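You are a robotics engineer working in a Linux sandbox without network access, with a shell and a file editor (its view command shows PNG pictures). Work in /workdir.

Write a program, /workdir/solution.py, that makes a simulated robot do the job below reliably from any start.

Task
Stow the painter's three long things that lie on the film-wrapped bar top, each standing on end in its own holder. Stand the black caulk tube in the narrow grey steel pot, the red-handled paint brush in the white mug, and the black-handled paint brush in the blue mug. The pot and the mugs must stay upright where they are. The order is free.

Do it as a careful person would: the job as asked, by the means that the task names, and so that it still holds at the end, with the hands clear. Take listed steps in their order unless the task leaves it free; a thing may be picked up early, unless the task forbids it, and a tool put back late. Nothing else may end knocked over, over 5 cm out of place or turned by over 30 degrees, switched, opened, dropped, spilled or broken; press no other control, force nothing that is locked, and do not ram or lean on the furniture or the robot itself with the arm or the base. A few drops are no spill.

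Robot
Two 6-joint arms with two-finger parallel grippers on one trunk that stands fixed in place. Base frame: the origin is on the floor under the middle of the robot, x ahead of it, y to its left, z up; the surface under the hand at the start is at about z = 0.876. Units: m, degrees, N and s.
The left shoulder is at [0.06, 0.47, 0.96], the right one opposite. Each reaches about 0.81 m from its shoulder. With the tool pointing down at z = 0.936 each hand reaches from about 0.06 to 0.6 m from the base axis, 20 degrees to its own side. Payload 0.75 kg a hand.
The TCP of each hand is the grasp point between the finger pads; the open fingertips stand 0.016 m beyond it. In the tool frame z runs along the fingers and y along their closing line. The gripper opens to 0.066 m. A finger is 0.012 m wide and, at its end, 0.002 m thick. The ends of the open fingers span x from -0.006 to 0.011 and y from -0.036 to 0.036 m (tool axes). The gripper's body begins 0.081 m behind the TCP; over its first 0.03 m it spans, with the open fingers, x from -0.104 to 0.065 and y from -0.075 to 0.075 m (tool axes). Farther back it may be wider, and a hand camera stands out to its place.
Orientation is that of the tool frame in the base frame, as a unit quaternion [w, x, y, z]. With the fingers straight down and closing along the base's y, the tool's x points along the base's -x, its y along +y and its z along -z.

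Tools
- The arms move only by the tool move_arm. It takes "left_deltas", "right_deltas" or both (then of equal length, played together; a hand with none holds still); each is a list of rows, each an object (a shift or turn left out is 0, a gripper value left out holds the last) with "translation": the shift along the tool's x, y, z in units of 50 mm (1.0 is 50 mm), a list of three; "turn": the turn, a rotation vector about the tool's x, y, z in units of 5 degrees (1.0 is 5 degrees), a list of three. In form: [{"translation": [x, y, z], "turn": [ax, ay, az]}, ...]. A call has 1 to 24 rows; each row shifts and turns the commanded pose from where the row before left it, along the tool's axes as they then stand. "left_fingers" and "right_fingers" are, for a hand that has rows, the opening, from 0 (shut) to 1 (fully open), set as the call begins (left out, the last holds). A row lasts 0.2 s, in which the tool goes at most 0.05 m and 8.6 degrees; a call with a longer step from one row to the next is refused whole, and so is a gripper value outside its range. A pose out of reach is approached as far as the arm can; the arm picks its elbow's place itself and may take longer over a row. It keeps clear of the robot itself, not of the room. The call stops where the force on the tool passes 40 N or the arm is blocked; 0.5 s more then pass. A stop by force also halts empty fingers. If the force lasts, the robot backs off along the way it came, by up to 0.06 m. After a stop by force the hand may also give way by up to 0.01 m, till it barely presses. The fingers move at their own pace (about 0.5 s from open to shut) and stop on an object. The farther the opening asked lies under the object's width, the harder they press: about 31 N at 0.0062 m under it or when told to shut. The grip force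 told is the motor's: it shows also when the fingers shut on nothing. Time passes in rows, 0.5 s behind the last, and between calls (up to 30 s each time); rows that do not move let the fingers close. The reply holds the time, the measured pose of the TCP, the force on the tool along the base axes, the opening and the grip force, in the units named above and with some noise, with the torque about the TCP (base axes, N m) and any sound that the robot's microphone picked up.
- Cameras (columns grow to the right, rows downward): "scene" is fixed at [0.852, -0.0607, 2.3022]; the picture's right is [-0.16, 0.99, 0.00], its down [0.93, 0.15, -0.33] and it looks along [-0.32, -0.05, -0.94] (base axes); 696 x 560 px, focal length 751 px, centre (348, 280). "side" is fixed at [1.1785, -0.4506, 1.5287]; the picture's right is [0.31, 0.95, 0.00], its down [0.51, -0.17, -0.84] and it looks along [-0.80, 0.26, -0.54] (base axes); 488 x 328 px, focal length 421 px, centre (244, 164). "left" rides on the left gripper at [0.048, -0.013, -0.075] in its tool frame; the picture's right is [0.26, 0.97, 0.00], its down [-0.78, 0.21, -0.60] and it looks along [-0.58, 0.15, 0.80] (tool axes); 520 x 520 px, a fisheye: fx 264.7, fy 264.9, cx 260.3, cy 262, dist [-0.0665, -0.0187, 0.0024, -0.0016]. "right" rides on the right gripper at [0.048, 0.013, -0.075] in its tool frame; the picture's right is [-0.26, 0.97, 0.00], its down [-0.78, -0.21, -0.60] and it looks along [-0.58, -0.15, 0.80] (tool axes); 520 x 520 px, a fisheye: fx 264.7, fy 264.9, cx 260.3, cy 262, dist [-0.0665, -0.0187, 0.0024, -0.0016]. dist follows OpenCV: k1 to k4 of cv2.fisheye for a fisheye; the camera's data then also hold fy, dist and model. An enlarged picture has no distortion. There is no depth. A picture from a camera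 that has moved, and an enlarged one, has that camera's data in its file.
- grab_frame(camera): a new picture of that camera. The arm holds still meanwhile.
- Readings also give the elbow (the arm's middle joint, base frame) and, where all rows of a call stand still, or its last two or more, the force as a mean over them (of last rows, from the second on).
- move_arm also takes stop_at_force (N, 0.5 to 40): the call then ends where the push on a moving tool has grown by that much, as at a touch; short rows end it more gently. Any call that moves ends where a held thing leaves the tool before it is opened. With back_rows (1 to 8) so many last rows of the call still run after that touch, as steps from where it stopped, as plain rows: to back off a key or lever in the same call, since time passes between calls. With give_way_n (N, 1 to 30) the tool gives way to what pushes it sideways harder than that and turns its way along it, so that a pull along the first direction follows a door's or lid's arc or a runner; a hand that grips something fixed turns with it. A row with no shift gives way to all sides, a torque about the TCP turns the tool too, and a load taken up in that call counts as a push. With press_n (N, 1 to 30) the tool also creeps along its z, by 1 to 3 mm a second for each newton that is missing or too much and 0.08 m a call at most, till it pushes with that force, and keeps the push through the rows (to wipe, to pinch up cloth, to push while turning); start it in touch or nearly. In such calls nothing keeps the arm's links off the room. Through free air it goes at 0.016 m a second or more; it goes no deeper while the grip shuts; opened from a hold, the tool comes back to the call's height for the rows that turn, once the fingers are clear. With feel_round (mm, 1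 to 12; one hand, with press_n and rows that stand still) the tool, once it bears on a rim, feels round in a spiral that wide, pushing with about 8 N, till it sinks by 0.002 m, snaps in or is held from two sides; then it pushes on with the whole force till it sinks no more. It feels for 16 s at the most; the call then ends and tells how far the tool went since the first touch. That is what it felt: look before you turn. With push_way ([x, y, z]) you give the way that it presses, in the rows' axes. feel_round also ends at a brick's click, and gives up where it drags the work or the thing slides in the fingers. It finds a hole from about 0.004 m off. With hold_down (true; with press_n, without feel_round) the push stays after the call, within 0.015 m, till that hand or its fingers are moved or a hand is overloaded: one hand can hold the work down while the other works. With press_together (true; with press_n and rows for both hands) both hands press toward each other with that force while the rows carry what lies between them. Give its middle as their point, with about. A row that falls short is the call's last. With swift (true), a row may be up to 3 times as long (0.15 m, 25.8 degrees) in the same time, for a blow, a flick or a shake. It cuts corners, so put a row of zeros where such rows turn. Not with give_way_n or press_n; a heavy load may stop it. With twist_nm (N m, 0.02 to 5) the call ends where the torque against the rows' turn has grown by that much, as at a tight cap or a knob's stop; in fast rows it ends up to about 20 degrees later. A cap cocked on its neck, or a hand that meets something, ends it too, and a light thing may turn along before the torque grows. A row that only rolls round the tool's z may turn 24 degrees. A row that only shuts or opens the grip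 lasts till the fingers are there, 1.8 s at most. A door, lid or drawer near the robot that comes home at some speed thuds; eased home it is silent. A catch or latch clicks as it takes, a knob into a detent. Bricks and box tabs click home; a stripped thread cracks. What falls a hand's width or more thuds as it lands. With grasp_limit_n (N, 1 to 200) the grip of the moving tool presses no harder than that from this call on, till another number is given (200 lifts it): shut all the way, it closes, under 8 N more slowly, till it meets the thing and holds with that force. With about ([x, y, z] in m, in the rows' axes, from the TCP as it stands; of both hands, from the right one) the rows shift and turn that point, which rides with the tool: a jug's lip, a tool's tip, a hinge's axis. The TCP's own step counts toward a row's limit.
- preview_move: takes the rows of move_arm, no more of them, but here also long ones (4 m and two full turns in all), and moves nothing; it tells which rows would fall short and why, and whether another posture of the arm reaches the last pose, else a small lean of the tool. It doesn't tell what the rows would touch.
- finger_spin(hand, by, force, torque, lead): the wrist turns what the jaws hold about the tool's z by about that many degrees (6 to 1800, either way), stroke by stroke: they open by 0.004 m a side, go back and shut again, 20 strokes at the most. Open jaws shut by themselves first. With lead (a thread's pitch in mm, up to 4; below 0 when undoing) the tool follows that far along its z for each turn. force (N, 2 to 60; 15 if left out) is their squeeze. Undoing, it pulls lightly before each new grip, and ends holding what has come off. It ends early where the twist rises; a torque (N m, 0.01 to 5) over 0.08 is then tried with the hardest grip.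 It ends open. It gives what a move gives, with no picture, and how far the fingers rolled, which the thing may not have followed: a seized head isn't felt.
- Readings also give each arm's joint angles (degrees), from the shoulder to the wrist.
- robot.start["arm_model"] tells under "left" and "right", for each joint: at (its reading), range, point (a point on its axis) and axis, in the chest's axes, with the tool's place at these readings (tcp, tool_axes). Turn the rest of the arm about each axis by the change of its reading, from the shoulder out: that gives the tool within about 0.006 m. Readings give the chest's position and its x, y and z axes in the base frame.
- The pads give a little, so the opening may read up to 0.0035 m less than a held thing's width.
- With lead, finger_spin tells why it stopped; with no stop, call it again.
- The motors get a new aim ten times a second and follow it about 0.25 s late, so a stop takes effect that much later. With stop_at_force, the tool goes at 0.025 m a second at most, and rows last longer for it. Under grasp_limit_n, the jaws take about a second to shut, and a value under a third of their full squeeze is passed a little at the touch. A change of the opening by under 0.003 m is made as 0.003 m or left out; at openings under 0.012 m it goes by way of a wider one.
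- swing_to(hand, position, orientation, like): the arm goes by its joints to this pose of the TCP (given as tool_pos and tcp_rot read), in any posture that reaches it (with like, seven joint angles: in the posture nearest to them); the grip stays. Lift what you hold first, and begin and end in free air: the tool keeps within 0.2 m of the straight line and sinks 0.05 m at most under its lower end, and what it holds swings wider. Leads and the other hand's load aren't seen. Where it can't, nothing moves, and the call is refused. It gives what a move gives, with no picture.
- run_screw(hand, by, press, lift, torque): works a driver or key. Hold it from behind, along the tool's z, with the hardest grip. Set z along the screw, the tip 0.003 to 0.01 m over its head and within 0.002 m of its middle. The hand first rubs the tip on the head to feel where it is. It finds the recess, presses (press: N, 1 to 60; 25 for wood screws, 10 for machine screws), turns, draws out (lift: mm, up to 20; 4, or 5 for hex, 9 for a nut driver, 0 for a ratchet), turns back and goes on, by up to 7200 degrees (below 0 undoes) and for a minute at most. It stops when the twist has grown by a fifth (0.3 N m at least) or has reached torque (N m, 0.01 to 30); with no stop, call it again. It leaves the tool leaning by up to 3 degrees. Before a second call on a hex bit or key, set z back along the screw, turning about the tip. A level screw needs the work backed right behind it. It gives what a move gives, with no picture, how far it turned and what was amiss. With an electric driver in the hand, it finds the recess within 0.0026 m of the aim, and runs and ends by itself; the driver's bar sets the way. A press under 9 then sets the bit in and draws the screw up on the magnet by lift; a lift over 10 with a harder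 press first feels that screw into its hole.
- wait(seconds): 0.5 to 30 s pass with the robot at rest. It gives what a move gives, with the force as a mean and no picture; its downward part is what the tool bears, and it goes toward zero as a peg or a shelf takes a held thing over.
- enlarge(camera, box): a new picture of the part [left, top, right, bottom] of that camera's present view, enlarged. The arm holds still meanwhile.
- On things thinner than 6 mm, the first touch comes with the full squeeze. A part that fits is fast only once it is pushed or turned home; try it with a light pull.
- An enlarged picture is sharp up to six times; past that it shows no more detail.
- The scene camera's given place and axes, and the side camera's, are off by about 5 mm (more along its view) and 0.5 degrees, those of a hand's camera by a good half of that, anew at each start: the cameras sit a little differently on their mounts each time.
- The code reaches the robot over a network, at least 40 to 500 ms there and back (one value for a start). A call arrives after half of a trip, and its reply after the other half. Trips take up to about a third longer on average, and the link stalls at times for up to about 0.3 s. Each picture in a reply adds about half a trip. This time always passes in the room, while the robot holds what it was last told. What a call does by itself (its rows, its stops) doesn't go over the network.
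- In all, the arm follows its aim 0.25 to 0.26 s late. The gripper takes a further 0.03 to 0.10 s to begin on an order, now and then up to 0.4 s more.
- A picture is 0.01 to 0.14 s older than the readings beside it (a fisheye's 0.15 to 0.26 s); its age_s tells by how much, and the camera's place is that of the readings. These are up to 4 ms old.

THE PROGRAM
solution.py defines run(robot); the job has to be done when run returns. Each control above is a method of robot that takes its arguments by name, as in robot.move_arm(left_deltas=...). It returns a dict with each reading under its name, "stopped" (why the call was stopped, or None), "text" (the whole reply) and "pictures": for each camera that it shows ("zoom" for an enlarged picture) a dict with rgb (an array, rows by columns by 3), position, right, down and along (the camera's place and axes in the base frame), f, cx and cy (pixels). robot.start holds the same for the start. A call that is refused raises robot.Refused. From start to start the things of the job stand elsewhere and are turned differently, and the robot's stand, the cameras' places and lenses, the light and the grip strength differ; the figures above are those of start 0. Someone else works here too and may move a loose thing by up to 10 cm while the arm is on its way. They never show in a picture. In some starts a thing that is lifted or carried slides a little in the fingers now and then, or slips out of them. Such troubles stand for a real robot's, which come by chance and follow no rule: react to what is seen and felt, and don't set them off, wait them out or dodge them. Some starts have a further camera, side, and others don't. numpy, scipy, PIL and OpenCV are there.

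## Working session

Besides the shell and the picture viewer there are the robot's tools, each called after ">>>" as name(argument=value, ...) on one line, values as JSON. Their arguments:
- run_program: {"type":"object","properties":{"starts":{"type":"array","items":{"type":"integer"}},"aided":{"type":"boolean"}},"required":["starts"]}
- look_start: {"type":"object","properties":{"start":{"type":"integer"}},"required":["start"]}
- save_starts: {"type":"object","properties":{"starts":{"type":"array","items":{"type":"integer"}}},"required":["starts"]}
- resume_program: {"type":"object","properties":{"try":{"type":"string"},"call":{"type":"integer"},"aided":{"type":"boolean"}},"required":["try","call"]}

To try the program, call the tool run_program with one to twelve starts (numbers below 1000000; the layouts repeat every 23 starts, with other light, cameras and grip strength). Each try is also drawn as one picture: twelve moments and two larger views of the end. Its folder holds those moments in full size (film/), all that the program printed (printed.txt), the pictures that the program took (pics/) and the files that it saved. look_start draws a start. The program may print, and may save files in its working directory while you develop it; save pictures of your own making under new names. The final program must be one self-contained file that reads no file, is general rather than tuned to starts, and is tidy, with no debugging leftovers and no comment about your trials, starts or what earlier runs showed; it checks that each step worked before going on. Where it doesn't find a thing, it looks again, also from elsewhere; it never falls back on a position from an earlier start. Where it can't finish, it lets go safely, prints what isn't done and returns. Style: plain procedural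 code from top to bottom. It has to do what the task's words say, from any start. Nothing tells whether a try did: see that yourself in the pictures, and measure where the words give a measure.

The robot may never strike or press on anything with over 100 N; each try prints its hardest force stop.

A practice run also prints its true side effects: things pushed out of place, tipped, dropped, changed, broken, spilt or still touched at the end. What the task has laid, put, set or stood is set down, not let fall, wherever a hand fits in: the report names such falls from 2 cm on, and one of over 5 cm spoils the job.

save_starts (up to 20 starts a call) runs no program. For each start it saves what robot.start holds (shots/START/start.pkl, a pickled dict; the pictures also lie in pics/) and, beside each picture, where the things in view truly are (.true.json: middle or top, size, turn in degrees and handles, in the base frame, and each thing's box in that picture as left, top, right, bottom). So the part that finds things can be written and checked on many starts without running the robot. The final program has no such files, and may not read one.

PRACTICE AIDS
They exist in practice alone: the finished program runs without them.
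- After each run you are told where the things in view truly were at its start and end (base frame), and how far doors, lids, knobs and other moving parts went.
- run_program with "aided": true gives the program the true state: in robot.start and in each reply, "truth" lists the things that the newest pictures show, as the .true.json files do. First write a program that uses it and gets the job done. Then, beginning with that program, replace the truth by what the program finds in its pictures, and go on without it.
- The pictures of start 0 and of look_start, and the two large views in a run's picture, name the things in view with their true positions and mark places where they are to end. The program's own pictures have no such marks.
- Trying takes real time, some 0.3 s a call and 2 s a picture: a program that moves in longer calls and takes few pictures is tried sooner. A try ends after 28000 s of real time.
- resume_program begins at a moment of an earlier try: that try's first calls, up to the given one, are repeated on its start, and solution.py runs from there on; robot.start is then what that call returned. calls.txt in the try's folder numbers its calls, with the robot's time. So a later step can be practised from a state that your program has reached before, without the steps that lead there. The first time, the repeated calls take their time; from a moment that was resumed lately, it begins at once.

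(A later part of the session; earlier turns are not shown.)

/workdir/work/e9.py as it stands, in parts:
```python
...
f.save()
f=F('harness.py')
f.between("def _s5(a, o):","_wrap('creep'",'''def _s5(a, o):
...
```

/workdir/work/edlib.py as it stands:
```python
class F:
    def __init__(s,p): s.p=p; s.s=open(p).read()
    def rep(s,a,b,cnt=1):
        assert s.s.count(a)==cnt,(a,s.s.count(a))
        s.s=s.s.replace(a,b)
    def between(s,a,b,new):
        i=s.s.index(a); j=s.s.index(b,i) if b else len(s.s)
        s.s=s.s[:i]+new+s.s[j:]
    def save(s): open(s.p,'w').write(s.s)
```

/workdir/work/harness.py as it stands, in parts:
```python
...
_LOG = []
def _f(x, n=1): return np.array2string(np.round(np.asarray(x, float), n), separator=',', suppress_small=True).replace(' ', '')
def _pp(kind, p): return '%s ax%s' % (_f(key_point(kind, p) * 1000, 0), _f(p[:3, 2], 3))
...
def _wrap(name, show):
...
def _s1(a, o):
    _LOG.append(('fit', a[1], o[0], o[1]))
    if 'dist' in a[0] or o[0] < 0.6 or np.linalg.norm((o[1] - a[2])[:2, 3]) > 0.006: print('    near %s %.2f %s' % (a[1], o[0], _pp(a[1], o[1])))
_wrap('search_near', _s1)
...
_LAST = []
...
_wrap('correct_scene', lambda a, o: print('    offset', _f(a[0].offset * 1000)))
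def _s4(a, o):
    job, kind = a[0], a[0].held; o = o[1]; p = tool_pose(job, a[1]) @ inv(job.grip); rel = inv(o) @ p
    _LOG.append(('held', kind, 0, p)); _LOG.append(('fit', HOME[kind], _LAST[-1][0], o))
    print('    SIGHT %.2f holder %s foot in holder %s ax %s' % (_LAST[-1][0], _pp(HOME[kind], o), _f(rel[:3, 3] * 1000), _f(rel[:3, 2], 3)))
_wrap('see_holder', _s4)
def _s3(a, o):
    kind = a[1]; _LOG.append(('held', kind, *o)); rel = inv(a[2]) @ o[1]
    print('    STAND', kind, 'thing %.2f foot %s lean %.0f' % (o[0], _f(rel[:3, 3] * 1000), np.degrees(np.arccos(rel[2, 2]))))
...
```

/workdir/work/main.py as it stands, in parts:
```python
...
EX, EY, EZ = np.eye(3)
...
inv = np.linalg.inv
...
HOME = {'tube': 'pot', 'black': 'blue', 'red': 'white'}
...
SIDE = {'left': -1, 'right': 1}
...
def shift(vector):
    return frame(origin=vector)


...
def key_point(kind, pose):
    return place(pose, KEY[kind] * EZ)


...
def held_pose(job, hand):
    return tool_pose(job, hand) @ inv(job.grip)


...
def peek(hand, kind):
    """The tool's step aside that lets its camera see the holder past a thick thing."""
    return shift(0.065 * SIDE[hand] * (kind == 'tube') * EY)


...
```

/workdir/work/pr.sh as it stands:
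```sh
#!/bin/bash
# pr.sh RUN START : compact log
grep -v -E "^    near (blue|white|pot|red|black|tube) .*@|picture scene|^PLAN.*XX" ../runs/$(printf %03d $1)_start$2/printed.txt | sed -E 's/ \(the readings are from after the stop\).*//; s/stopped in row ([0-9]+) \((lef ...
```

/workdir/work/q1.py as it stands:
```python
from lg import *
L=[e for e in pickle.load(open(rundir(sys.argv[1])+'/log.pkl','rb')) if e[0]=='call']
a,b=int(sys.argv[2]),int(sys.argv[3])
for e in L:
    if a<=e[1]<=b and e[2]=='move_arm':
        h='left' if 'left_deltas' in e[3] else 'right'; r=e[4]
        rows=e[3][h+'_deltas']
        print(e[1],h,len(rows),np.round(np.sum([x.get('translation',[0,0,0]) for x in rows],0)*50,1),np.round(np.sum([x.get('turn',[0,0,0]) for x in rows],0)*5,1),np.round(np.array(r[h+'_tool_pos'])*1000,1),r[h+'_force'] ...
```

```bash
cd /workdir/work; python3 - <<'E'
from edlib import F
f=F('main.py')
f.rep("return shift(0.065 * SIDE[hand] * (kind == 'tube') * EY)","return shift(np.array([0, 0.065 * SIDE[hand], -0.02]) * (kind == 'tube'))")
f.save()
f=F('harness.py')
f.between("def _s4(a, o):","def _s3(a, o):",'''_HV = []
_wrap('holder_view', lambda a, o: _HV.append(a))
def _s4(a, o):
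    if not _HV or a[3][0] < 0: return
    job, hand = _HV[-1][:2]; kind = job.held; sc, o = _LAST[-1]; p = held_pose(job, hand); rel = inv(o) @ p
    _LOG.append(('held', kind, 0, p)); _LOG.append(('fit', HOME[kind], sc, o))
    print('    SIGHT %.2f holder %s moved %s foot in holder %s ax %s' % (sc, _pp(HOME[kind], o), _f((key_point(HOME[kind], o) - key_point(HOME[kind], _HV[-1][3])) * 1000), _f(rel[:3, 3] * 1000), _f(rel[:3, 2], 3)))
_wrap('in_place', _s4)
''')
f.rep("if 'dist' in a[0] or o[0] < 0.6","if 'dist' in a[0] or a[0]['f'] > 800 or a[4] > 0.01 or o[0] < 0.6")
f.save()
E
cat main.py harness.py > ../solution.py; cd ..; python3 -c "import solution"
```

```text
(no output)
```

>>> run_program(starts=[101,10,7,1], aided=true)

```text
start 101: the program ran to its end; ended at 281 s after 202 calls; force stops 3, the hardest at 40 N; side effects: none; picture: runs/019_start101/film.png
truly, at the start (base frame, m): latex caulk tube middle [0.59, -0.191, 0.903], turned 90.0 degrees; stick pot top [0.606, -0.4, 0.88], turned 100.0 degrees; sash brush middle [0.542, 0.199, 0.895], turned 180.0 degrees; mug top [0.478, 0.395, 0.883], turned 128.0 degrees; paint brush middle [0.513, 0.025, 0.895], turned 95.0 degrees; mug top [0.7, 0.11, 0.892], turned 0.0 degrees; mug middle [0.467, 0.409, 0.923], turned 128.0 degrees; stirrer pot middle [0.606, -0.4, 0.926], turned 100.0 degrees
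truly, at the end (base frame, m): latex caulk tube middle [0.601, -0.391, 1.02], turned -62.0 degrees; stick pot top [0.603, -0.391, 0.88], turned 92.0 degrees; sash brush middle [0.5, 0.417, 0.983], turned 49.0 degrees; mug top [0.478, 0.395, 0.883], turned 129.0 degrees; paint brush middle [0.666, 0.112, 0.991], turned 175.0 degrees; mug top [0.7, 0.11, 0.892], turned 0.0 degrees; mug middle [0.467, 0.409, 0.923], turned 129.0 degrees
  #138 t182 left rows 4 {'left_fingers': 1} pos [651.4,110.2,1022.8] F [-1.,-0.,4.] w 0.0659  
  #141 picture left
    near blue 0.64 [685.,103.,976.] ax[-0.033,0.1,0.994]
    STAND black thing 0.76 foot [24.7,-4.2,8.8] lean 28
  #144 picture scene
    bar tube 0.12 [396.,393.,903.] ax[-0.934,-0.354,0.048]
    bar black 0.42 [649.,142.,892.] ax[-0.971,0.239,0.017]
PLAN red cost 0.29 left tilt 15
  #146 picture scene
  #147 picture left
    near red 0.79 [500.,188.,900.] ax[-0.997,-0.062,-0.037]
  #153 picture left
    near red 0.63 [500.,191.,897.] ax[-0.997,-0.055,-0.061]
  #156 picture left
    near red 0.46 [498.,192.,898.] ax[-0.998,-0.055,-0.04]
    offset [4.2,2.8,0.]
    CREEP short 4.7 Fz 14 z 906.6
    EASE z 906.7 Fz 8
  #164 t226 left rows 4 {'left_fingers': 0} pos [495.6,190.6,905.7] F [1.,-1.,7.] w 0.0374  
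  #167 picture scene
  #170 picture left
    held red True 0.79/0.79 tcp in thing [4.,1.4,149.3] tilt 11.3 side -0.6 foot [460.7,369.6,1033.1] ax [0.147,0.222,0.964]
  #171 picture scene
    near white 0.97 [483.,376.,989.] ax[-0.057,0.064,0.996]
  #174 picture left
    near white 0.78 [483.,375.,983.] ax[-0.061,0.06,0.996]
    CREEP short 1.2 Fz 3 z 1150.9
  #178 picture left
    in_place (0.129, 0.2) True n 18 median 0.40 mm
    SIGHT 0.75 holder [480.,375.,984.] ax[-0.062,0.064,0.996] moved [-1.8,-1.6,-1.] foot in holder [-2.9,-6.4,115.2] ax [0.123,0.145,0.982]
    CREEP short -0.7 Fz 3 z 1099.8
  #184 picture left
    in_place (0.129, 0.2) True n 18 median 0.60 mm
    SIGHT 0.69 holder [475.,378.,981.] ax[-0.061,0.066,0.996] moved [-1.2,-0.8,-3.4] foot in holder [-4.8,-6.7,67.1] ax [0.123,0.145,0.982]
    CREEP short 9.1 Fz 20 z 1034.2
    EASE z 1035.0 Fz 2
  #198 t268 left rows 4 {'left_fingers': 1} pos [478.8,395.8,1031.7] F [-2.,4.,1.] w 0.0659  
  #200 picture left
    near white 0.63 [472.,379.,976.] ax[-0.063,0.049,0.997]
    STAND red thing 0.80 foot [-13.7,-19.3,6.7] lean 32
  #202 picture scene
    bar tube 0.11 [736.,685.,903.] ax[0.405,0.914,-0.009]
    bar black 0.43 [648.,140.,892.] ax[-0.971,0.239,0.017]
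    bar red 0.37 [466.,376.,892.] ax[-0.154,-0.988,0.008]
Done: the caulk tube in the steel pot.
Done: the black-handled brush in the blue mug.
Done: the red-handled brush in the white mug.
END latex caulk tube [0.601, -0.391, 1.02] tilt 0 [0.88, 1.16]
END sash brush [0.5, 0.417, 0.983] tilt 60 [0.883, 1.083]
END paint brush [0.666, 0.112, 0.991] tilt 122 [0.892, 1.089]
END mug [0.467, 0.409, 0.923] tilt 0 [0.876, 0.971]

start 10: the program ran to its end; ended at 276 s after 196 calls; force stops 0; side effects: none; picture: runs/019_start10/film.png
truly, at the start (base frame, m): latex caulk tube middle [0.49, -0.141, 0.903], turned 90.0 degrees; stick pot top [0.648, -0.337, 0.88], turned -10.0 degrees; sash brush middle [0.442, 0.25, 0.895], turned 180.0 degrees; mug top [0.49, 0.407, 0.883], turned 0.0 degrees; paint brush middle [0.41, 0.099, 0.895], turned -77.0 degrees; mug top [0.6, 0.16, 0.892], turned 0.0 degrees; mug middle [0.508, 0.407, 0.923], turned 0.0 degrees; mug middle [0.617, 0.16, 0.933], turned 0.0 degrees
truly, at the end (base frame, m): latex caulk tube middle [0.647, -0.337, 1.02], turned -48.0 degrees; stick pot top [0.648, -0.337, 0.88], turned -10.0 degrees; sash brush middle [0.513, 0.429, 0.983], turned 44.0 degrees; mug top [0.49, 0.407, 0.883], turned 0.0 degrees; paint brush middle [0.628, 0.163, 0.992], turned 6.0 degrees; mug top [0.6, 0.16, 0.892], turned 0.0 degrees
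   CREEP short 13.3 Fz 16 z 1041.7
    EASE z 1041.7 Fz 5
  #134 t180 left rows 4 {'left_fingers': 1} pos [603.2,164.2,1035.3] F [-1.,1.,4.] w 0.0660  
  #137 picture left
    near blue 0.70 [604.,163.,978.] ax[-0.061,-0.052,0.997]
    STAND black thing 0.75 foot [-23.7,-3.7,10.8] lean 32
  #140 picture scene
    bar tube 0.41 [762.,-509.,903.] ax[0.018,-0.963,0.269]
    bar black 0.39 [719.,331.,892.] ax[-0.799,0.601,-0.003]
PLAN red cost 0.33 left tilt 15
  #142 picture scene
  #143 picture left
    near red 0.73 [410.,256.,886.] ax[-0.998,0.06,-0.024]
  #146 picture left
    near red 0.72 [408.,254.,889.] ax[-0.998,0.061,0.02]
  #148 picture left
    near red 0.53 [408.,253.,890.] ax[-0.998,0.061,0.009]
    offset [4.7,5.9,0.]
    CREEP short 9.8 Fz 18 z 903.2
    EASE z 903.3 Fz 9
  #154 t217 left rows 4 {'left_fingers': 0} pos [404.6,253.3,903.4] F [-5.,4.,6.] w 0.0371  
  #157 picture scene
  #161 picture left
    held red True 0.85/0.85 tcp in thing [12.8,-0.6,151.2] tilt 13.9 side 0.9 foot [483.,400.,1024.3] ax [0.172,0.121,0.978]
  #162 picture scene
    near white 0.84 [490.,418.,978.] ax[0.058,-0.05,0.997]
  #165 picture left
    near white 0.75 [488.,416.,975.] ax[0.026,-0.042,0.999]
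    CREEP short -1.8 Fz 5 z 1143.6
  #170 picture left
    in_place (0.129, 0.2) True n 19 median 0.46 mm
    SIGHT 0.71 holder [489.,415.,975.] ax[0.025,-0.043,0.999] moved [-0.,-0.1,-0.9] foot in holder [-8.9,-4.6,113.2] ax [0.149,0.122,0.981]
    CREEP short 0.2 Fz 6 z 1095.6
  #175 picture left
    in_place (0.129, 0.2) True n 19 median 0.38 mm
    SIGHT 0.74 holder [491.,413.,974.] ax[0.024,-0.043,0.999] moved [0.4,0.,-0.8] foot in holder [-6.8,-5.3,66.] ax [0.148,0.127,0.981]
    CREEP short 11.1 Fz 21 z 1033.1
    EASE z 1033.8 Fz 1
  #192 t263 left rows 4 {'left_fingers': 1} pos [498.3,411.3,1033.5] F [2.,1.,1.] w 0.0660  
  #194 picture left
    near white 0.64 [491.,410.,976.] ax[0.003,-0.049,0.999]
    STAND red thing 0.84 foot [-19.2,-17.3,6.9] lean 34
  #196 picture scene
    bar tube 0.41 [765.,-507.,903.] ax[0.004,-0.963,0.271]
    bar black 0.27 [693.,285.,892.] ax[-0.84,0.542,0.006]
    bar red 0.49 [521.,496.,892.] ax[0.446,0.895,0.003]
Done: the caulk tube in the steel pot.
Done: the black-handled brush in the blue mug.
Done: the red-handled brush in the white mug.
END latex caulk tube [0.647, -0.337, 1.02] tilt 0 [0.88, 1.16]
END sash brush [0.513, 0.429, 0.983] tilt 59 [0.883, 1.083]
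END paint brush [0.628, 0.163, 0.992] tilt 61 [0.891, 1.094]

start 7: the program ran to its end; ended at 310 s after 216 calls; force stops 0; side effects: none; picture: runs/019_start7/film.png
truly, at the start (base frame, m): latex caulk tube middle [0.49, -0.141, 0.903], turned 90.0 degrees; stick pot top [0.658, -0.306, 0.88], turned -14.0 degrees; sash brush middle [0.473, 0.194, 0.894], turned -91.0 degrees; paint brush middle [0.411, 0.078, 0.895], turned -87.0 degrees; mug top [0.6, 0.16, 0.892], turned 0.0 degrees; mug middle [0.617, 0.16, 0.933], turned 0.0 degrees; mug middle [0.508, 0.407, 0.923], turned 0.0 degrees
truly, at the end (base frame, m): latex caulk tube middle [0.657, -0.305, 1.02], turned -39.0 degrees; stick pot top [0.658, -0.306, 0.88], turned -14.0 degrees; sash brush middle [0.516, 0.424, 0.983], turned 34.0 degrees; mug top [0.49, 0.407, 0.883], turned 0.0 degrees; paint brush middle [0.628, 0.165, 0.992], turned 9.0 degrees; mug top [0.599, 0.16, 0.892], turned 0.0 degrees; mug middle [0.508, 0.407, 0.923], turned 0.0 degrees
1 Fz 5
  #149 t202 left rows 4 {'left_fingers': 1} pos [601.5,176.3,1030.2] F [1.,-1.,4.] w 0.0659  
  #152 picture left
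    near blue 0.70 [594.,176.,965.] ax[-0.001,0.018,1.]
    STAND black thing 0.70 foot [-17.3,-5.3,8.2] lean 30
  #155 picture scene
    bar tube 0.18 [735.,-514.,903.] ax[-0.028,-0.989,0.144]
    bar black 0.47 [697.,275.,892.] ax[-0.749,0.663,-0.012]
PLAN red cost 1.66 left tilt 5
  #158 picture scene
  #159 picture left
    near red 0.82 [465.,144.,892.] ax[-0.03,-0.998,0.06]
  #163 picture left
    near red 0.81 [466.,148.,892.] ax[-0.013,-0.998,0.059]
  #165 picture left
    near red 0.78 [467.,150.,892.] ax[-0.007,-0.999,0.054]
    offset [-8.9,-9.,0.]
    CREEP short 8.9 Fz 20 z 904.6
    EASE z 904.7 Fz 6
  #177 t250 left rows 4 {'left_fingers': 0} pos [465.3,146.9,904.3] F [-12.,10.,8.] w 0.0374  
  #180 picture scene
  #185 picture left
    held red True 0.85/0.85 tcp in thing [9.4,-0.6,152.5] tilt 9.2 side 1.7 foot [488.6,406.2,1021.8] ax [0.106,0.052,0.993]
  #186 picture scene
    near white 0.88 [479.,404.,968.] ax[0.023,0.032,0.999]
  #189 picture left
    near white 0.69 [478.,404.,968.] ax[0.028,0.039,0.999]
    CREEP short -2.5 Fz 6 z 1136.5
  #195 picture left
    in_place (0.129, 0.2) True n 20 median 0.22 mm
    SIGHT 0.67 holder [479.,405.,970.] ax[0.028,0.043,0.999] moved [0.8,-0.2,1.3] foot in holder [-7.,-1.8,110.3] ax [0.146,0.111,0.983]
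    CREEP short -1.6 Fz 6 z 1089.4
  #200 picture left
    in_place (0.129, 0.2) True n 20 median 0.37 mm
    SIGHT 0.74 holder [480.,408.,969.] ax[0.028,0.045,0.999] moved [-0.4,1.7,-1.3] foot in holder [-5.6,-7.4,64.5] ax [0.147,0.121,0.982]
    CREEP short 11.1 Fz 14 z 1028.5
    EASE z 1028.6 Fz 0
  #212 t297 left rows 4 {'left_fingers': 1} pos [491.2,422.8,1025.8] F [-2.,1.,-1.] w 0.0659  
  #214 picture left
    near white 0.60 [475.,412.,962.] ax[0.033,0.011,0.999]
    STAND red thing 0.74 foot [-9.5,-8.1,2.3] lean 25
  #216 picture scene
    bar tube 0.16 [755.,-514.,903.] ax[-0.005,-0.99,0.144]
    bar black 0.46 [696.,275.,892.] ax[-0.755,0.655,0.008]
    bar red 0.46 [545.,492.,892.] ax[0.617,0.787,0.018]
Done: the caulk tube in the steel pot.
Done: the black-handled brush in the blue mug.
Done: the red-handled brush in the white mug.
END latex caulk tube [0.657, -0.305, 1.02] tilt 0 [0.88, 1.16]
END sash brush [0.516, 0.424, 0.983] tilt 60 [0.883, 1.083]
END paint brush [0.628, 0.165, 0.992] tilt 61 [0.891, 1.094]
END mug [0.508, 0.407, 0.923] tilt 0 [0.876, 0.971]

start 1: the program ran to its end; ended at 477 s after 259 calls; force stops 0; side effects: none; picture: runs/019_start1/film.png
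truly, at the start (base frame, m): latex caulk tube middle [0.49, -0.241, 0.903], turned 90.0 degrees; stick pot top [0.63, -0.401, 0.88], turned -83.0 degrees; sash brush middle [0.442, 0.15, 0.895], turned 180.0 degrees; mug top [0.49, 0.307, 0.883], turned 0.0 degrees; paint brush middle [0.439, 0.07, 0.895], turned -180.0 degrees; mug top [0.6, 0.06, 0.892], turned 0.0 degrees; mug middle [0.508, 0.307, 0.923], turned 0.0 degrees; mug middle [0.617, 0.06, 0.933], turned 0.0 degrees
truly, at the end (base frame, m): latex caulk tube middle [0.631, -0.401, 1.02], turned 91.0 degrees; stick pot top [0.63, -0.401, 0.88], turned -83.0 degrees; sash brush middle [0.521, 0.314, 0.983], turned 12.0 degrees; mug top [0.49, 0.307, 0.883], turned 0.0 degrees; paint brush middle [0.627, 0.051, 0.992], turned -18.0 degrees; mug top [0.6, 0.06, 0.892], turned 0.0 degrees; mug middle [0.508, 0.307, 0.923], turned 0.0 degrees
86 tcp in thing [13.3,-1.9,150.6] tilt 16.0 side -0.3 foot [486.7,297.8,1033.1] ax [0.151,0.052,0.987]
  #197 picture scene
    bar black 0.39 [704.,274.,892.] ax[-0.505,0.863,0.007]
    near white 0.95 [472.,305.,972.] ax[0.044,0.025,0.999]
  #200 picture left
    near white 0.75 [470.,303.,969.] ax[0.046,0.017,0.999]
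    CREEP short 0.8 Fz 6 z 1139.2
  #205 picture left
    in_place (0.129, 0.2) True n 17 median 1.52 mm
    SIGHT 0.75 holder [472.,302.,968.] ax[0.047,0.023,0.999] moved [0.8,-1.1,-1.4] foot in holder [-8.9,-0.4,116.6] ax [0.187,0.036,0.982]
    CREEP short -2.5 Fz 6 z 1085.1
  #211 picture left
    in_place (0.129, 0.2) True n 17 median 1.43 mm
    SIGHT 0.70 holder [472.,305.,965.] ax[0.051,0.026,0.998] moved [-2.3,2.,-2.7] foot in holder [-6.7,-2.6,65.2] ax [0.185,0.037,0.982]
    CREEP short 10.2 Fz 19 z 1022.5
    EASE z 1023.6 Fz 3
  #226 t375 left rows 4 {'left_fingers': 1} pos [482.1,311.2,1020.4] F [-1.,-0.,4.] w 0.0660  
  #228 picture left
    near white 0.68 [467.,300.,954.] ax[0.061,0.017,0.998]
    STAND red thing 0.90 foot [-27.1,-4.2,7.7] lean 33
  #231 picture scene
    bar tube 0.13 [649.,10.,904.] ax[0.415,-0.909,-0.046]
    bar red 0.48 [570.,401.,892.] ax[0.682,0.731,-0.03]
    bar black 0.52 [600.,399.,892.] ax[-0.43,0.902,-0.032]
PLAN black cost 2.50 left tilt 5
  #233 picture scene
  #234 picture left
    near black 0.06 [637.,438.,892.] ax[-0.59,0.808,0.007]
    bar black 0.15 [695.,267.,892.] ax[-0.304,-0.952,-0.029]
Setback: the black-handled brush is not where it was.
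  #236 picture scene
    bar tube 0.13 [649.,10.,904.] ax[0.414,-0.909,-0.045]
    bar red 0.48 [570.,402.,892.] ax[0.681,0.732,-0.031]
    bar black 0.51 [600.,401.,892.] ax[-0.432,0.902,-0.018]
  #237 picture side
    bar black 0.25 [608.,217.,892.] ax[1.,-0.022,-0.013]
  #241 picture left
    bar black 0.37 [719.,-80.,892.] ax[0.592,-0.806,0.012]
  #246 picture left
    bar black 0.38 [632.,-36.,892.] ax[-0.467,0.884,0.028]
  #251 picture right
    bar black 0.35 [679.,40.,892.] ax[-0.651,-0.757,0.049]
  #257 picture right
    bar black 0.40 [672.,42.,892.] ax[-0.429,-0.9,-0.075]
Done: the caulk tube in the steel pot.
NOT done: the black-handled brush in the blue mug.
Done: the red-handled brush in the white mug.
END latex caulk tube [0.631, -0.401, 1.02] tilt 0 [0.88, 1.16]
END sash brush [0.521, 0.314, 0.983] tilt 60 [0.883, 1.083]
END paint brush [0.627, 0.051, 0.992] tilt 61 [0.891, 1.093]
END mug [0.508, 0.307, 0.923] tilt 0 [0.876, 0.971]
```

```bash
cd /workdir/work; ./pr.sh 19 1 | head -150
```

```text
    bar blue 0.79 [606.,67.,976.] ax[-0.037,-0.005,0.999]
    bar white 0.77 [495.,308.,976.] ax[-0.013,-0.01,1.]
    bar pot 0.73 [638.,-397.,976.] ax[0.019,-0.002,1.]
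    bar tube 0.60 [501.,-214.,903.] ax[-0.012,-0.999,-0.043]
    bar red 0.86 [410.,153.,892.] ax[-0.999,-0.014,0.034]
    bar black 0.65 [408.,76.,891.] ax[-0.999,0.002,0.033]
    broom 0.74 [642.,239.,972.] ax[0.645,-0.133,-0.752]
PLAN tube cost 0.61 right tilt 15
  #7 picture right
    near tube 0.58 [494.,-221.,900.] ax[0.007,-0.998,-0.061]
  #11 picture right
    near tube 0.03 [507.,-232.,901.] ax[-0.012,-1.,0.009]
Setback: the caulk tube is not where it was.
    near tube 0.04 [504.,-224.,903.] ax[0.069,-0.998,-0.011]
    bar tube 0.69 [537.,-321.,902.] ax[-0.155,-0.988,0.017]
PLAN tube cost 1.05 right tilt 5
  #17 picture right
    near tube 0.68 [533.,-329.,900.] ax[-0.153,-0.988,0.017]
  #21 picture right
    near tube 0.63 [533.,-328.,901.] ax[-0.148,-0.989,0.021]
  #25 picture right
    near tube 0.54 [533.,-328.,899.] ax[-0.138,-0.99,0.007]
    offset [-1.8,-3.3,0.]
    CREEP short -0.2 Fz 3 z 899.7
    EASE z 899.7 Fz 3
  #30 t51 right rows 4 {'right_fingers': 0} pos [532.,-329.,899.2] F [-2.,-1.,5.] w 0.0449  
  #35 picture right
    ring 0.75    foot 0.81    held tube True 0.46/0.42 tcp in thing [3.,0.5,119.8] tilt 4.1 side -0.1 foot [567.9,-414.1,1027.2] ax [-0.008,-0.039,0.999]
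    near pot 0.83 [635.,-401.,978.] ax[-0.003,-0.001,1.]
    near pot 0.79 [635.,-400.,979.] ax[0.005,0.008,1.]
    CREEP short 0.9 Fz 2 z 1130.0
  #45 picture right
    in_place (0.09799999999999999, 0.2) True n 18 median 0.36 mm
    SIGHT 0.65 holder [634.,-400.,979.] ax[0.002,0.005,1.] moved [-0.9,0.3,-0.7] foot in holder [0.4,0.9,131.] ax [0.006,-0.002,1.]
    in_place (-0.001, 0.011) True n 14 median 0.71 mm
    CREEP short -1.7 Fz 0 z 1109.3
  #53 picture right
    in_place (0.09799999999999999, 0.2) True n 18 median 0.40 mm
    SIGHT 0.62 holder [634.,-400.,978.] ax[0.,0.004,1.] moved [0.,0.,-0.9] foot in holder [0.3,-0.1,111.2] ax [0.003,0.001,1.]
    in_place (-0.001, 0.011) True n 14 median 0.73 mm
    CREEP short 0.0 Fz 2 z 1083.1
  #60 picture right
    in_place (0.09799999999999999, 0.2) True n 18 median 0.38 mm
    SIGHT 0.55 holder [633.,-399.,979.] ax[0.001,0.008,1.] moved [-1.4,1.2,0.5] foot in holder [1.4,-1.3,84.5] ax [-0.001,-0.003,1.]
    CREEP short -3.3 Fz -1 z 1045.2
  #67 picture right
    in_place (0.09799999999999999, 0.2) True n 18 median 0.38 mm
    SIGHT 0.53 holder [634.,-399.,980.] ax[0.,0.006,1.] moved [1.2,-0.5,1.3] foot in holder [-1.5,-0.3,45.4] ax [0.002,0.011,1.]
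    CREEP short 14.8 Fz 14 z 1003.6
    EASE z 1004.0 Fz 4
  #83 t109 right rows 4 {'right_fingers': 1} pos [631.5,-396.,1004.1] F [-3.,-3.,0.] w 0.0658  
  #85 picture right
    near pot 0.48 [639.,-403.,980.] ax[0.061,-0.056,0.997]
    STAND tube thing 0.71 foot [2.3,0.2,5.5] lean 5
    bar tube 0.19 [723.,12.,903.] ax[-0.023,-0.999,0.035]
PLAN black cost 1.35 left tilt 5
  #90 picture left
    near black 0.58 [393.,54.,893.] ax[-0.995,0.096,0.04]
  #93 picture left
    near black 0.53 [395.,58.,891.] ax[-0.996,0.081,0.029]
  #95 picture left
    near black 0.43 [397.,61.,891.] ax[-0.997,0.074,0.03]
    offset [-4.7,-7.2,0.]
    CREEP short 14.5 Fz 13 z 909.0
    EASE z 909.1 Fz 5
  #102 t139 left rows 4 {'left_fingers': 0} pos [397.,60.8,908.1] F [2.,-2.,7.] w 0.0382  
  #109 picture left
    held black True 0.63/0.63 tcp in thing [13.1,-3.,148.] tilt 4.5 side -0.1 foot [597.4,61.4,1027.6] ax [0.183,-0.048,0.982]
    near blue 0.79 [594.,62.,989.] ax[0.031,-0.031,0.999]
    near blue 0.93 [592.,63.,987.] ax[-0.024,0.017,1.]
    CREEP short -4.9 Fz 4 z 1149.2
  #113 picture left
    in_place (0.129, 0.2) True n 23 median 0.41 mm
    SIGHT 0.89 holder [591.,63.,986.] ax[-0.022,0.021,1.] moved [-0.9,-0.4,-0.9] foot in holder [-4.5,0.7,110.5] ax [0.211,-0.087,0.974]
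    CREEP short 0.2 Fz 3 z 1104.2
  #120 picture left
    in_place (0.129, 0.2) True n 24 median 0.42 mm
    SIGHT 0.88 holder [587.,66.,980.] ax[-0.014,0.019,1.] moved [-2.6,1.4,-6.3] foot in holder [-5.9,-0.6,70.9] ax [0.174,-0.048,0.984]
    CREEP short 3.9 Fz 8 z 1029.1
    EASE z 1030.2 Fz 4
  #134 t181 left rows 4 {'left_fingers': 1} pos [591.9,69.2,1025.9] F [-0.,0.,4.] w 0.0660  
  #137 picture left
    near blue 0.78 [584.,71.,965.] ax[-0.005,-0.007,1.]
    STAND black thing 0.31 foot [1.6,-8.1,4.4] lean 19
Setback: the black-handled brush is not seen standing in the blue mug.
    bar tube 0.19 [810.,-610.,903.] ax[-0.019,-0.987,0.157]
    bar black 0.39 [706.,275.,892.] ax[-0.505,0.863,0.008]
  #144 picture left
    near blue 0.71 [585.,67.,955.] ax[0.013,-0.018,1.]
    STAND black thing 0.33 foot [-20.4,6.8,8.6] lean 32
  #149 picture right
    near blue 0.73 [593.,63.,978.] ax[-0.032,-0.02,0.999]
    STAND black thing 0.48 foot [-19.3,-14.6,48.3] lean 53
  #153 picture side
    bar black 0.22 [609.,219.,892.] ax[0.999,-0.034,0.007]
  #156 picture left
    bar black 0.33 [717.,-81.,892.] ax[0.595,-0.804,0.002]
  #161 picture left
    bar black 0.39 [641.,-50.,892.] ax[-0.46,0.883,0.088]
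  #166 picture right
    bar black 0.38 [683.,44.,892.] ax[-0.648,-0.757,0.082]
  #171 picture right
    bar black 0.39 [671.,43.,892.] ax[-0.437,-0.897,-0.064]
PLAN red cost 0.32 left tilt 15
    bar black 0.38 [706.,275.,892.] ax[-0.506,0.863,0.007]
  #176 picture left
    near red 0.77 [394.,135.,893.] ax[-0.997,0.079,0.016]
  #179 picture left
    near red 0.47 [398.,140.,889.] ax[-0.998,0.071,-0.]
  #181 picture left
    near red 0.37 [400.,143.,889.] ax[-0.998,0.066,-0.008]
    offset [-6.1,-8.1,0.]
    CREEP short 15.0 Fz 19 z 908.1
    EASE z 908.2 Fz 9
  #189 t327 left rows 4 {'left_fingers': 0} pos [396.3,141.4,907.1] F [-6.,7.,3.] w 0.0377  
    bar black 0.39 [704.,274.,892.] ax[-0.505,0.863,0.008]
  #196 picture left
    held red True 0.86/0.86 tcp in thing [13.3,-1.9,150.6] tilt 16.0 side -0.3 foot [486.7,297.8,1033.1] ax [0.151,0.052,0.987]
    bar black 0.39 [704.,274.,892.] ax[-0.505,0.863,0.007]
    near white 0.95 [472.,305.,972.] ax[0.044,0.025,0.999]
  #200 picture left
    near white 0.75 [470.,303.,969.] ax[0.046,0.017,0.999]
    CREEP short 0.8 Fz 6 z 1139.2
  #205 picture left
    in_place (0.129, 0.2) True n 17 median 1.52 mm
    SIGHT 0.75 holder [472.,302.,968.] ax[0.047,0.023,0.999] moved [0.8,-1.1,-1.4] foot in holder [-8.9,-0.4,116.6] ax [0.187,0.036,0.982]
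    CREEP short -2.5 Fz 6 z 1085.1
  #211 picture left
    in_place (0.129, 0.2) True n 17 median 1.43 mm
    SIGHT 0.70 holder [472.,305.,965.] ax[0.051,0.026,0.998] moved [-2.3,2.,-2.7] foot in holder [-6.7,-2.6,65.2] ax [0.185,0.037,0.982]
    CREEP short 10.2 Fz 19 z 1022.5
    EASE z 1023.6 Fz 3
  #226 t375 left rows 4 {'left_fingers': 1} pos [482.1,311.2,1020.4] F [-1.,-0.,4.] w 0.0660  
  #228 picture left
    near white 0.68 [467.,300.,954.] ax[0.061,0.017,0.998]
    STAND red thing 0.90 foot [-27.1,-4.2,7.7] lean 33
    bar tube 0.13 [649.,10.,904.] ax[0.415,-0.909,-0.046]
    bar red 0.48 [570.,401.,892.] ax[0.682,0.731,-0.03]
    bar black 0.52 [600.,399.,892.] ax[-0.43,0.902,-0.032]
PLAN black cost 2.50 left tilt 5
  #234 picture left
    near black 0.06 [637.,438.,892.] ax[-0.59,0.808,0.007]
    bar black 0.15 [695.,267.,892.] ax[-0.304,-0.952,-0.029]
Setback: the black-handled brush is not where it was.
    bar tube 0.13 [649.,10.,904.] ax[0.414,-0.909,-0.045]
    bar red 0.48 [570.,402.,892.] ax[0.681,0.732,-0.031]
    bar black 0.51 [600.,401.,892.] ax[-0.432,0.902,-0.018]
  #237 picture side
    bar black 0.25 [608.,217.,892.] ax[1.,-0.022,-0.013]
  #241 picture left
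```

```bash
cd /workdir/work; ./pr.sh 19 101 | head -110
```

```text
    bar blue 0.76 [690.,106.,977.] ax[-0.011,0.008,1.]
    bar white 0.83 [474.,387.,975.] ax[0.004,-0.01,1.]
    bar pot 0.86 [596.,-406.,977.] ax[-0.003,-0.003,1.]
    bar tube 0.79 [583.,-174.,903.] ax[-0.001,-1.,-0.015]
    bar red 0.90 [497.,195.,891.] ax[-0.999,0.012,0.049]
    bar black 0.73 [501.,57.,892.] ax[-0.073,0.997,-0.004]
    broom 0.77 [730.,276.,970.] ax[0.662,-0.166,-0.731]
PLAN tube cost 1.32 right tilt 25
  #8 picture right
    near tube 0.51 [597.,-163.,894.] ax[0.026,-0.994,-0.104]
  #11 picture right
    near tube 0.51 [594.,-164.,897.] ax[0.003,-0.998,-0.069]
  #13 picture right
    near tube 0.37 [593.,-163.,894.] ax[-0.008,-0.995,-0.104]
    offset [5.1,5.6,0.]
    CREEP short -0.8 Fz 12 z 893.7
    EASE z 893.7 Fz 6
  #20 t37 right rows 4 {'right_fingers': 0} pos [593.8,-164.5,893.9] F [-23.,-10.,0.] w 0.0425  
  #21 t39 right rows 8 {} pos [590.7,-165.6,902.9] F [-19.,-7.,-6.] w 0.0425 STOP r7 40 N
  #23 t41 right rows 8 {} pos [597.2,-162.7,908.7] F [2.,-0.,0.] w 0.0425 STOP r6 40 N
  #24 t43 right rows 20 {} pos [583.5,-173.5,897.9] F [-25.,-10.,-4.] w 0.0425 STOP r3 40 N
  #30 picture right
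    ring 0.79    foot 0.68    held tube True 0.42/0.38 tcp in thing [-7.2,1.7,116.2] tilt 16.9 side 0.1 foot [522.2,-397.2,1040.8] ax [0.067,-0.132,0.989]
Setback: the caulk tube moved in the fingers.
  #35 picture right
    ring 0.83    foot 0.75    held tube True 0.43/0.36 tcp in thing [-7.3,1.8,116.1] tilt 17.2 side -0.0 foot [534.9,-417.6,1030.] ax [-0.008,0.003,1.]
    near pot 0.81 [613.,-400.,973.] ax[0.017,0.012,1.]
  #39 picture right
    near pot 0.74 [607.,-401.,986.] ax[0.075,0.021,0.997]
    CREEP short -11.1 Fz 2 z 1120.2
  #44 picture right
    in_place (0.09799999999999999, 0.2) True n 15 median 0.29 mm
    SIGHT 0.52 holder [611.,-399.,990.] ax[0.072,0.022,0.997] moved [3.2,1.1,-2.5] foot in holder [-3.3,-1.3,114.8] ax [0.02,0.005,1.]
    in_place (-0.001, 0.011) True n 16 median 0.32 mm
    CREEP short 1.0 Fz 1 z 1118.3
  #47 picture right
    in_place (0.09799999999999999, 0.2) True n 15 median 0.35 mm
    SIGHT 0.55 holder [610.,-399.,987.] ax[0.069,0.022,0.997] moved [-0.5,-0.1,-2.9] foot in holder [-0.8,0.1,115.9] ax [0.009,-0.003,1.]
    in_place (-0.001, 0.011) True n 14 median 0.38 mm
    CREEP short 5.2 Fz -2 z 1092.7
  #57 picture right
    in_place (0.09799999999999999, 0.2) True n 16 median 0.12 mm
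    SIGHT 0.47 holder [610.,-399.,986.] ax[0.067,0.021,0.998] moved [-1.7,-0.,-0.8] foot in holder [1.8,0.8,91.3] ax [-0.006,-0.005,1.]
    CREEP short 3.0 Fz 1 z 1054.5
  #68 picture right
    in_place (0.09799999999999999, 0.2) True n 15 median 0.90 mm
    SIGHT 0.58 holder [607.,-393.,983.] ax[0.067,0.023,0.998] moved [-5.9,4.7,-2.5] foot in holder [4.8,-4.2,55.6] ax [0.002,-0.005,1.]
    CREEP short 8.2 Fz 14 z 996.6
    EASE z 996.5 Fz 2
  #84 t109 right rows 4 {'right_fingers': 1} pos [615.,-398.4,997.] F [1.,-1.,0.] w 0.0659  
  #86 picture right
    near pot 0.46 [612.,-394.,972.] ax[0.023,-0.021,1.]
    STAND tube thing 0.76 foot [-3.2,4.2,8.4] lean 2
    bar tube 0.13 [396.,393.,903.] ax[-0.933,-0.356,0.043]
PLAN black cost 3.60 left tilt 15
  #91 picture left
    near black 0.72 [505.,59.,900.] ax[-0.153,0.986,-0.069]
  #94 picture left
    near black 0.66 [506.,60.,900.] ax[-0.152,0.986,-0.069]
  #96 picture left
    near black 0.70 [506.,61.,901.] ax[-0.156,0.986,-0.061]
    offset [5.2,4.8,0.]
    CREEP short 2.6 Fz 10 z 907.3
    EASE z 907.3 Fz 10
  #101 t137 left rows 4 {'left_fingers': 0} pos [506.5,64.,907.5] F [17.,-14.,9.] w 0.0371  
  #108 picture left
    held black True 0.76/0.76 tcp in thing [4.2,0.5,149.9] tilt 10.3 side -0.6 foot [685.7,109.7,1022.9] ax [-0.112,0.022,0.993]
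    near blue 0.85 [683.,90.,994.] ax[-0.036,0.1,0.994]
  #111 picture left
    near blue 0.80 [682.,89.,990.] ax[-0.056,0.096,0.994]
    CREEP short -15.1 Fz -0 z 1138.7
  #115 picture left
    in_place (0.129, 0.2) True n 19 median 0.20 mm
    SIGHT 0.69 holder [678.,94.,987.] ax[-0.046,0.094,0.995] moved [-0.8,-1.1,-3.9] foot in holder [12.1,-3.,102.4] ax [-0.206,0.015,0.978]
    CREEP short 4.8 Fz 2 z 1106.2
  #121 picture left
    in_place (0.129, 0.2) True n 19 median 0.19 mm
    SIGHT 0.69 holder [678.,97.,985.] ax[-0.041,0.094,0.995] moved [1.4,0.1,-2.7] foot in holder [6.5,-0.6,72.] ax [-0.198,0.016,0.98]
    CREEP short 9.6 Fz 14 z 1035.4
    EASE z 1036.0 Fz 7
  #138 t182 left rows 4 {'left_fingers': 1} pos [651.4,110.2,1022.8] F [-1.,-0.,4.] w 0.0659  
  #141 picture left
    near blue 0.64 [685.,103.,976.] ax[-0.033,0.1,0.994]
    STAND black thing 0.76 foot [24.7,-4.2,8.8] lean 28
    bar tube 0.12 [396.,393.,903.] ax[-0.934,-0.354,0.048]
    bar black 0.42 [649.,142.,892.] ax[-0.971,0.239,0.017]
PLAN red cost 0.29 left tilt 15
  #147 picture left
    near red 0.79 [500.,188.,900.] ax[-0.997,-0.062,-0.037]
  #153 picture left
    near red 0.63 [500.,191.,897.] ax[-0.997,-0.055,-0.061]
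  #156 picture left
    near red 0.46 [498.,192.,898.] ax[-0.998,-0.055,-0.04]
    offset [4.2,2.8,0.]
    CREEP short 4.7 Fz 14 z 906.6
    EASE z 906.7 Fz 8
  #164 t226 left rows 4 {'left_fingers': 0} pos [495.6,190.6,905.7] F [1.,-1.,7.] w 0.0374  
  #170 picture left
    held red True 0.79/0.79 tcp in thing [4.,1.4,149.3] tilt 11.3 side -0.6 foot [460.7,369.6,1033.1] ax [0.147,0.222,0.964]
    near white 0.97 [483.,376.,989.] ax[-0.057,0.064,0.996]
  #174 picture left
    near white 0.78 [483.,375.,983.] ax[-0.061,0.06,0.996]
    CREEP short 1.2 Fz 3 z 1150.9
  #178 picture left
    in_place (0.129, 0.2) True n 18 median 0.40 mm
    SIGHT 0.75 holder [480.,375.,984.] ax[-0.062,0.064,0.996] moved [-1.8,-1.6,-1.] foot in holder [-2.9,-6.4,115.2] ax [0.123,0.145,0.982]
    CREEP short -0.7 Fz 3 z 1099.8
  #184 picture left
    in_place (0.129, 0.2) True n 18 median 0.60 mm
    SIGHT 0.69 holder [475.,378.,981.] ax[-0.061,0.066,0.996] moved [-1.2,-0.8,-3.4] foot in holder [-4.8,-6.7,67.1] ax [0.123,0.145,0.982]
```

```bash
cd /workdir/work; cat lg.py; python3 lg.py 19:1 3 520 137 144 149; cp a.png b.png; python3 q1.py 19:101 14 30
```

```text
import pickle,sys,glob
from ov import *
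def rundir(n):
    n=str(n)
    if ':' in n:
        a,b=n.split(':'); return f'/workdir/runs/{int(a):03d}_start{b}'
    return glob.glob(f'/workdir/runs/{int(n):03d}_*')[0]
def read(n):
    """list of dicts: n, cam, view (masked), now, truth, fits"""
    L=pickle.load(open(rundir(n)+'/log.pkl','rb')); out=[]; now={}
    for e in L:
        if e[0]=='call':
            now={**now,**e[4]}
            for c,p in e[5].items():
                p=dict(p,rgb=cv2.imdecode(p['rgb'],1))
                out.append(dict(n=e[1],cam=c,pic=p,now=now,truth=e[4].get('truth'),fits=[]))
        elif out: out[-1]['fits'].append(e)
    return out
def job_of(e):
    class R:
        def grab_frame(s,camera): return {'pictures':{camera:e['pic']}}
    return SimpleNamespace(robot=R(),now=e['now'],poses={},offset=np.zeros(3),held=None,stowed=[],missing=set(),ground=[],setbacks=0)
def view_of(e):
    if e['cam']=='zoom': return prepare(e['pic'])
    return hand_view(job_of(e),e['cam']) if e['cam'] in SIDE else fixed_view(job_of(e),e['cam'])
if __name__=='__main__':
    E=read(sys.argv[1]); want=[int(a) for a in sys.argv[4:]]
    ims=[];lab=[]
    for e in E:
        if (want and e['n'] not in want) or (not want and e['cam'] in ('scene','side')): continue
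        ims.append(overlay(view_of(e),[(f[1],f[3],(0,255,0) if f[0]=='fit' else (255,0,255)) for f in e['fits']],2))
        lab.append(f"{e['n']} "+' '.join(f'{f[1]} {f[2]:.2f}' for f in e['fits']))
    sheet(ims,int(sys.argv[2]),int(sys.argv[3]),'a.png',lab)
14 right 4 [2.8 2.9 7.4] [-2.4  1.9  1.9] [ 591.9 -162.7  920. ] [-29.3, -13.4, -4.5] [0.24, -0.31, -0.11] [22.8, 53.7, 0.0, 34.1, 22.9, 82.7, -67.5] 
15 right 3 [ 3.6 -1.1  7.2] [ 0.1 -0.3 -0.4] [ 592.4 -162.1  913.1] [6.8, 2.5, 4.7] [-0.25, 0.25, 0.11] [22.8, 53.9, 0.0, 35.2, 23.1, 81.5, -68.6] 
16 right 3 [ 4.1 -0.6  6.9] [ 0.1 -0.   0.2] [ 593.2 -161.9  905.4] [6.6, 2.2, 5.7] [-0.13, 0.31, 0.16] [22.8, 53.9, 0.0, 36.4, 23.2, 80.1, -69.1] 
17 right 3 [4.3 0.2 6.8] [ 0.1 -0.   0.2] [ 592.7 -162.5  897.2] [6.6, 3.4, 5.3] [-0.24, 0.32, 0.14] [22.8, 54.0, 0.0, 38.0, 23.2, 78.8, -69.5] 
18 right 2 [ 2.4 -0.3  4.1] [-0.  -0.1 -0.1] [ 593.4 -162.9  893.7] [19.7, 8.5, 12.0] [-0.31, 0.09, 0.08] [22.6, 53.9, 0.0, 38.9, 23.9, 77.9, -70.3] 
19 right 2 [-1.3 -0.  -2.7] [ 0. -0.  0.] [ 593.4 -162.9  893.7] [3.9, 1.0, 5.9] [0.01, -0.52, -0.28] [22.6, 53.9, 0.0, 38.9, 23.9, 77.9, -70.3] 
20 right 4 [0 0 0] [0 0 0] [ 593.8 -164.5  893.9] [-23.1, -9.7, 0.2] [0.34, -0.37, -0.12] [22.5, 53.8, 0.0, 39.0, 23.6, 77.9, -70.3] 
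21 right 8 [-26.7  -2.4 -53.6] [ 4.7 -3.  -2.2] [ 590.7 -165.6  902.9] [-19.0, -7.3, -5.5] [0.24, -0.31, -0.15] [22.4, 51.2, 0.0, 42.3, 24.0, 76.3, -71.1] stopped in row 7 (right hand): the force on the tool passed its limit at 40 N (the readings are from
23 right 8 [-36.8 -14.9 -47.3] [ 7.  -4.6 -3.3] [ 597.2 -162.7  908.7] [2.2, -0.3, 0.2] [0.23, -0.3, -0.18] [22.4, 50.7, 0.0, 42.7, 24.2, 74.0, -72.3] stopped in row 6 (right hand): the force on the tool passed its limit at 40 N (the readings are from
24 right 20 [ 223.3   93.2 -152.5] [  8.9  80.2 -46.3] [ 583.5 -173.5  897.9] [-24.8, -10.5, -4.1] [-0.38, 0.34, 0.1] [23.9, 49.1, 0.0, 45.8, 17.8, 75.6, -69.3] stopped in row 3 (right hand): the force on the tool passed its limit at 40 N (the readings are from
25 right 8 [-20.5  12.8 -56.9] [ 0.  0. -0.] [ 570.8 -177.2  924.6] [4.8, 0.6, -13.1] [0.26, -0.3, -0.14] [23.9, 47.0, 0.0, 44.6, 18.0, 81.1, -67.2] 
26 right 5 [-14.6   2.1 -30.2] [ 2.4 -0.5 -1.2] [ 568.7 -173.4  961.1] [32.0, 13.3, -1.1] [-0.07, 0.4, 0.14] [24.7, 43.5, 0.0, 44.2, 16.8, 81.6, -66.5] 
27 right 24 [ 179.8   35.6 -150.2] [ 13.6  61.  -34.5] [ 533.9 -353.9 1130.7] [19.5, 10.3, 1.7] [0.23, -0.16, 0.31] [31.5, 15.4, 0.0, 69.4, -48.5, 85.1, -83.7] 
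28 right 7 [48.7 29.  24.7] [-7.2 15.8 -9.5] [ 531.3 -411.8 1151.8] [18.6, 10.8, 0.6] [0.23, -0.08, 0.37] [29.2, 14.7, 0.0, 74.3, -63.9, 88.7, -89.8] 
29 right 2 [-1.  -1.2  7.3] [-1.   1.1 -1.4] [ 532.  -419.6 1154.6] [4.1, 1.0, -4.9] [0.23, -0.12, 0.37] [28.5, 14.7, 0.0, 74.3, -64.7, 88.9, -91.2] 
```

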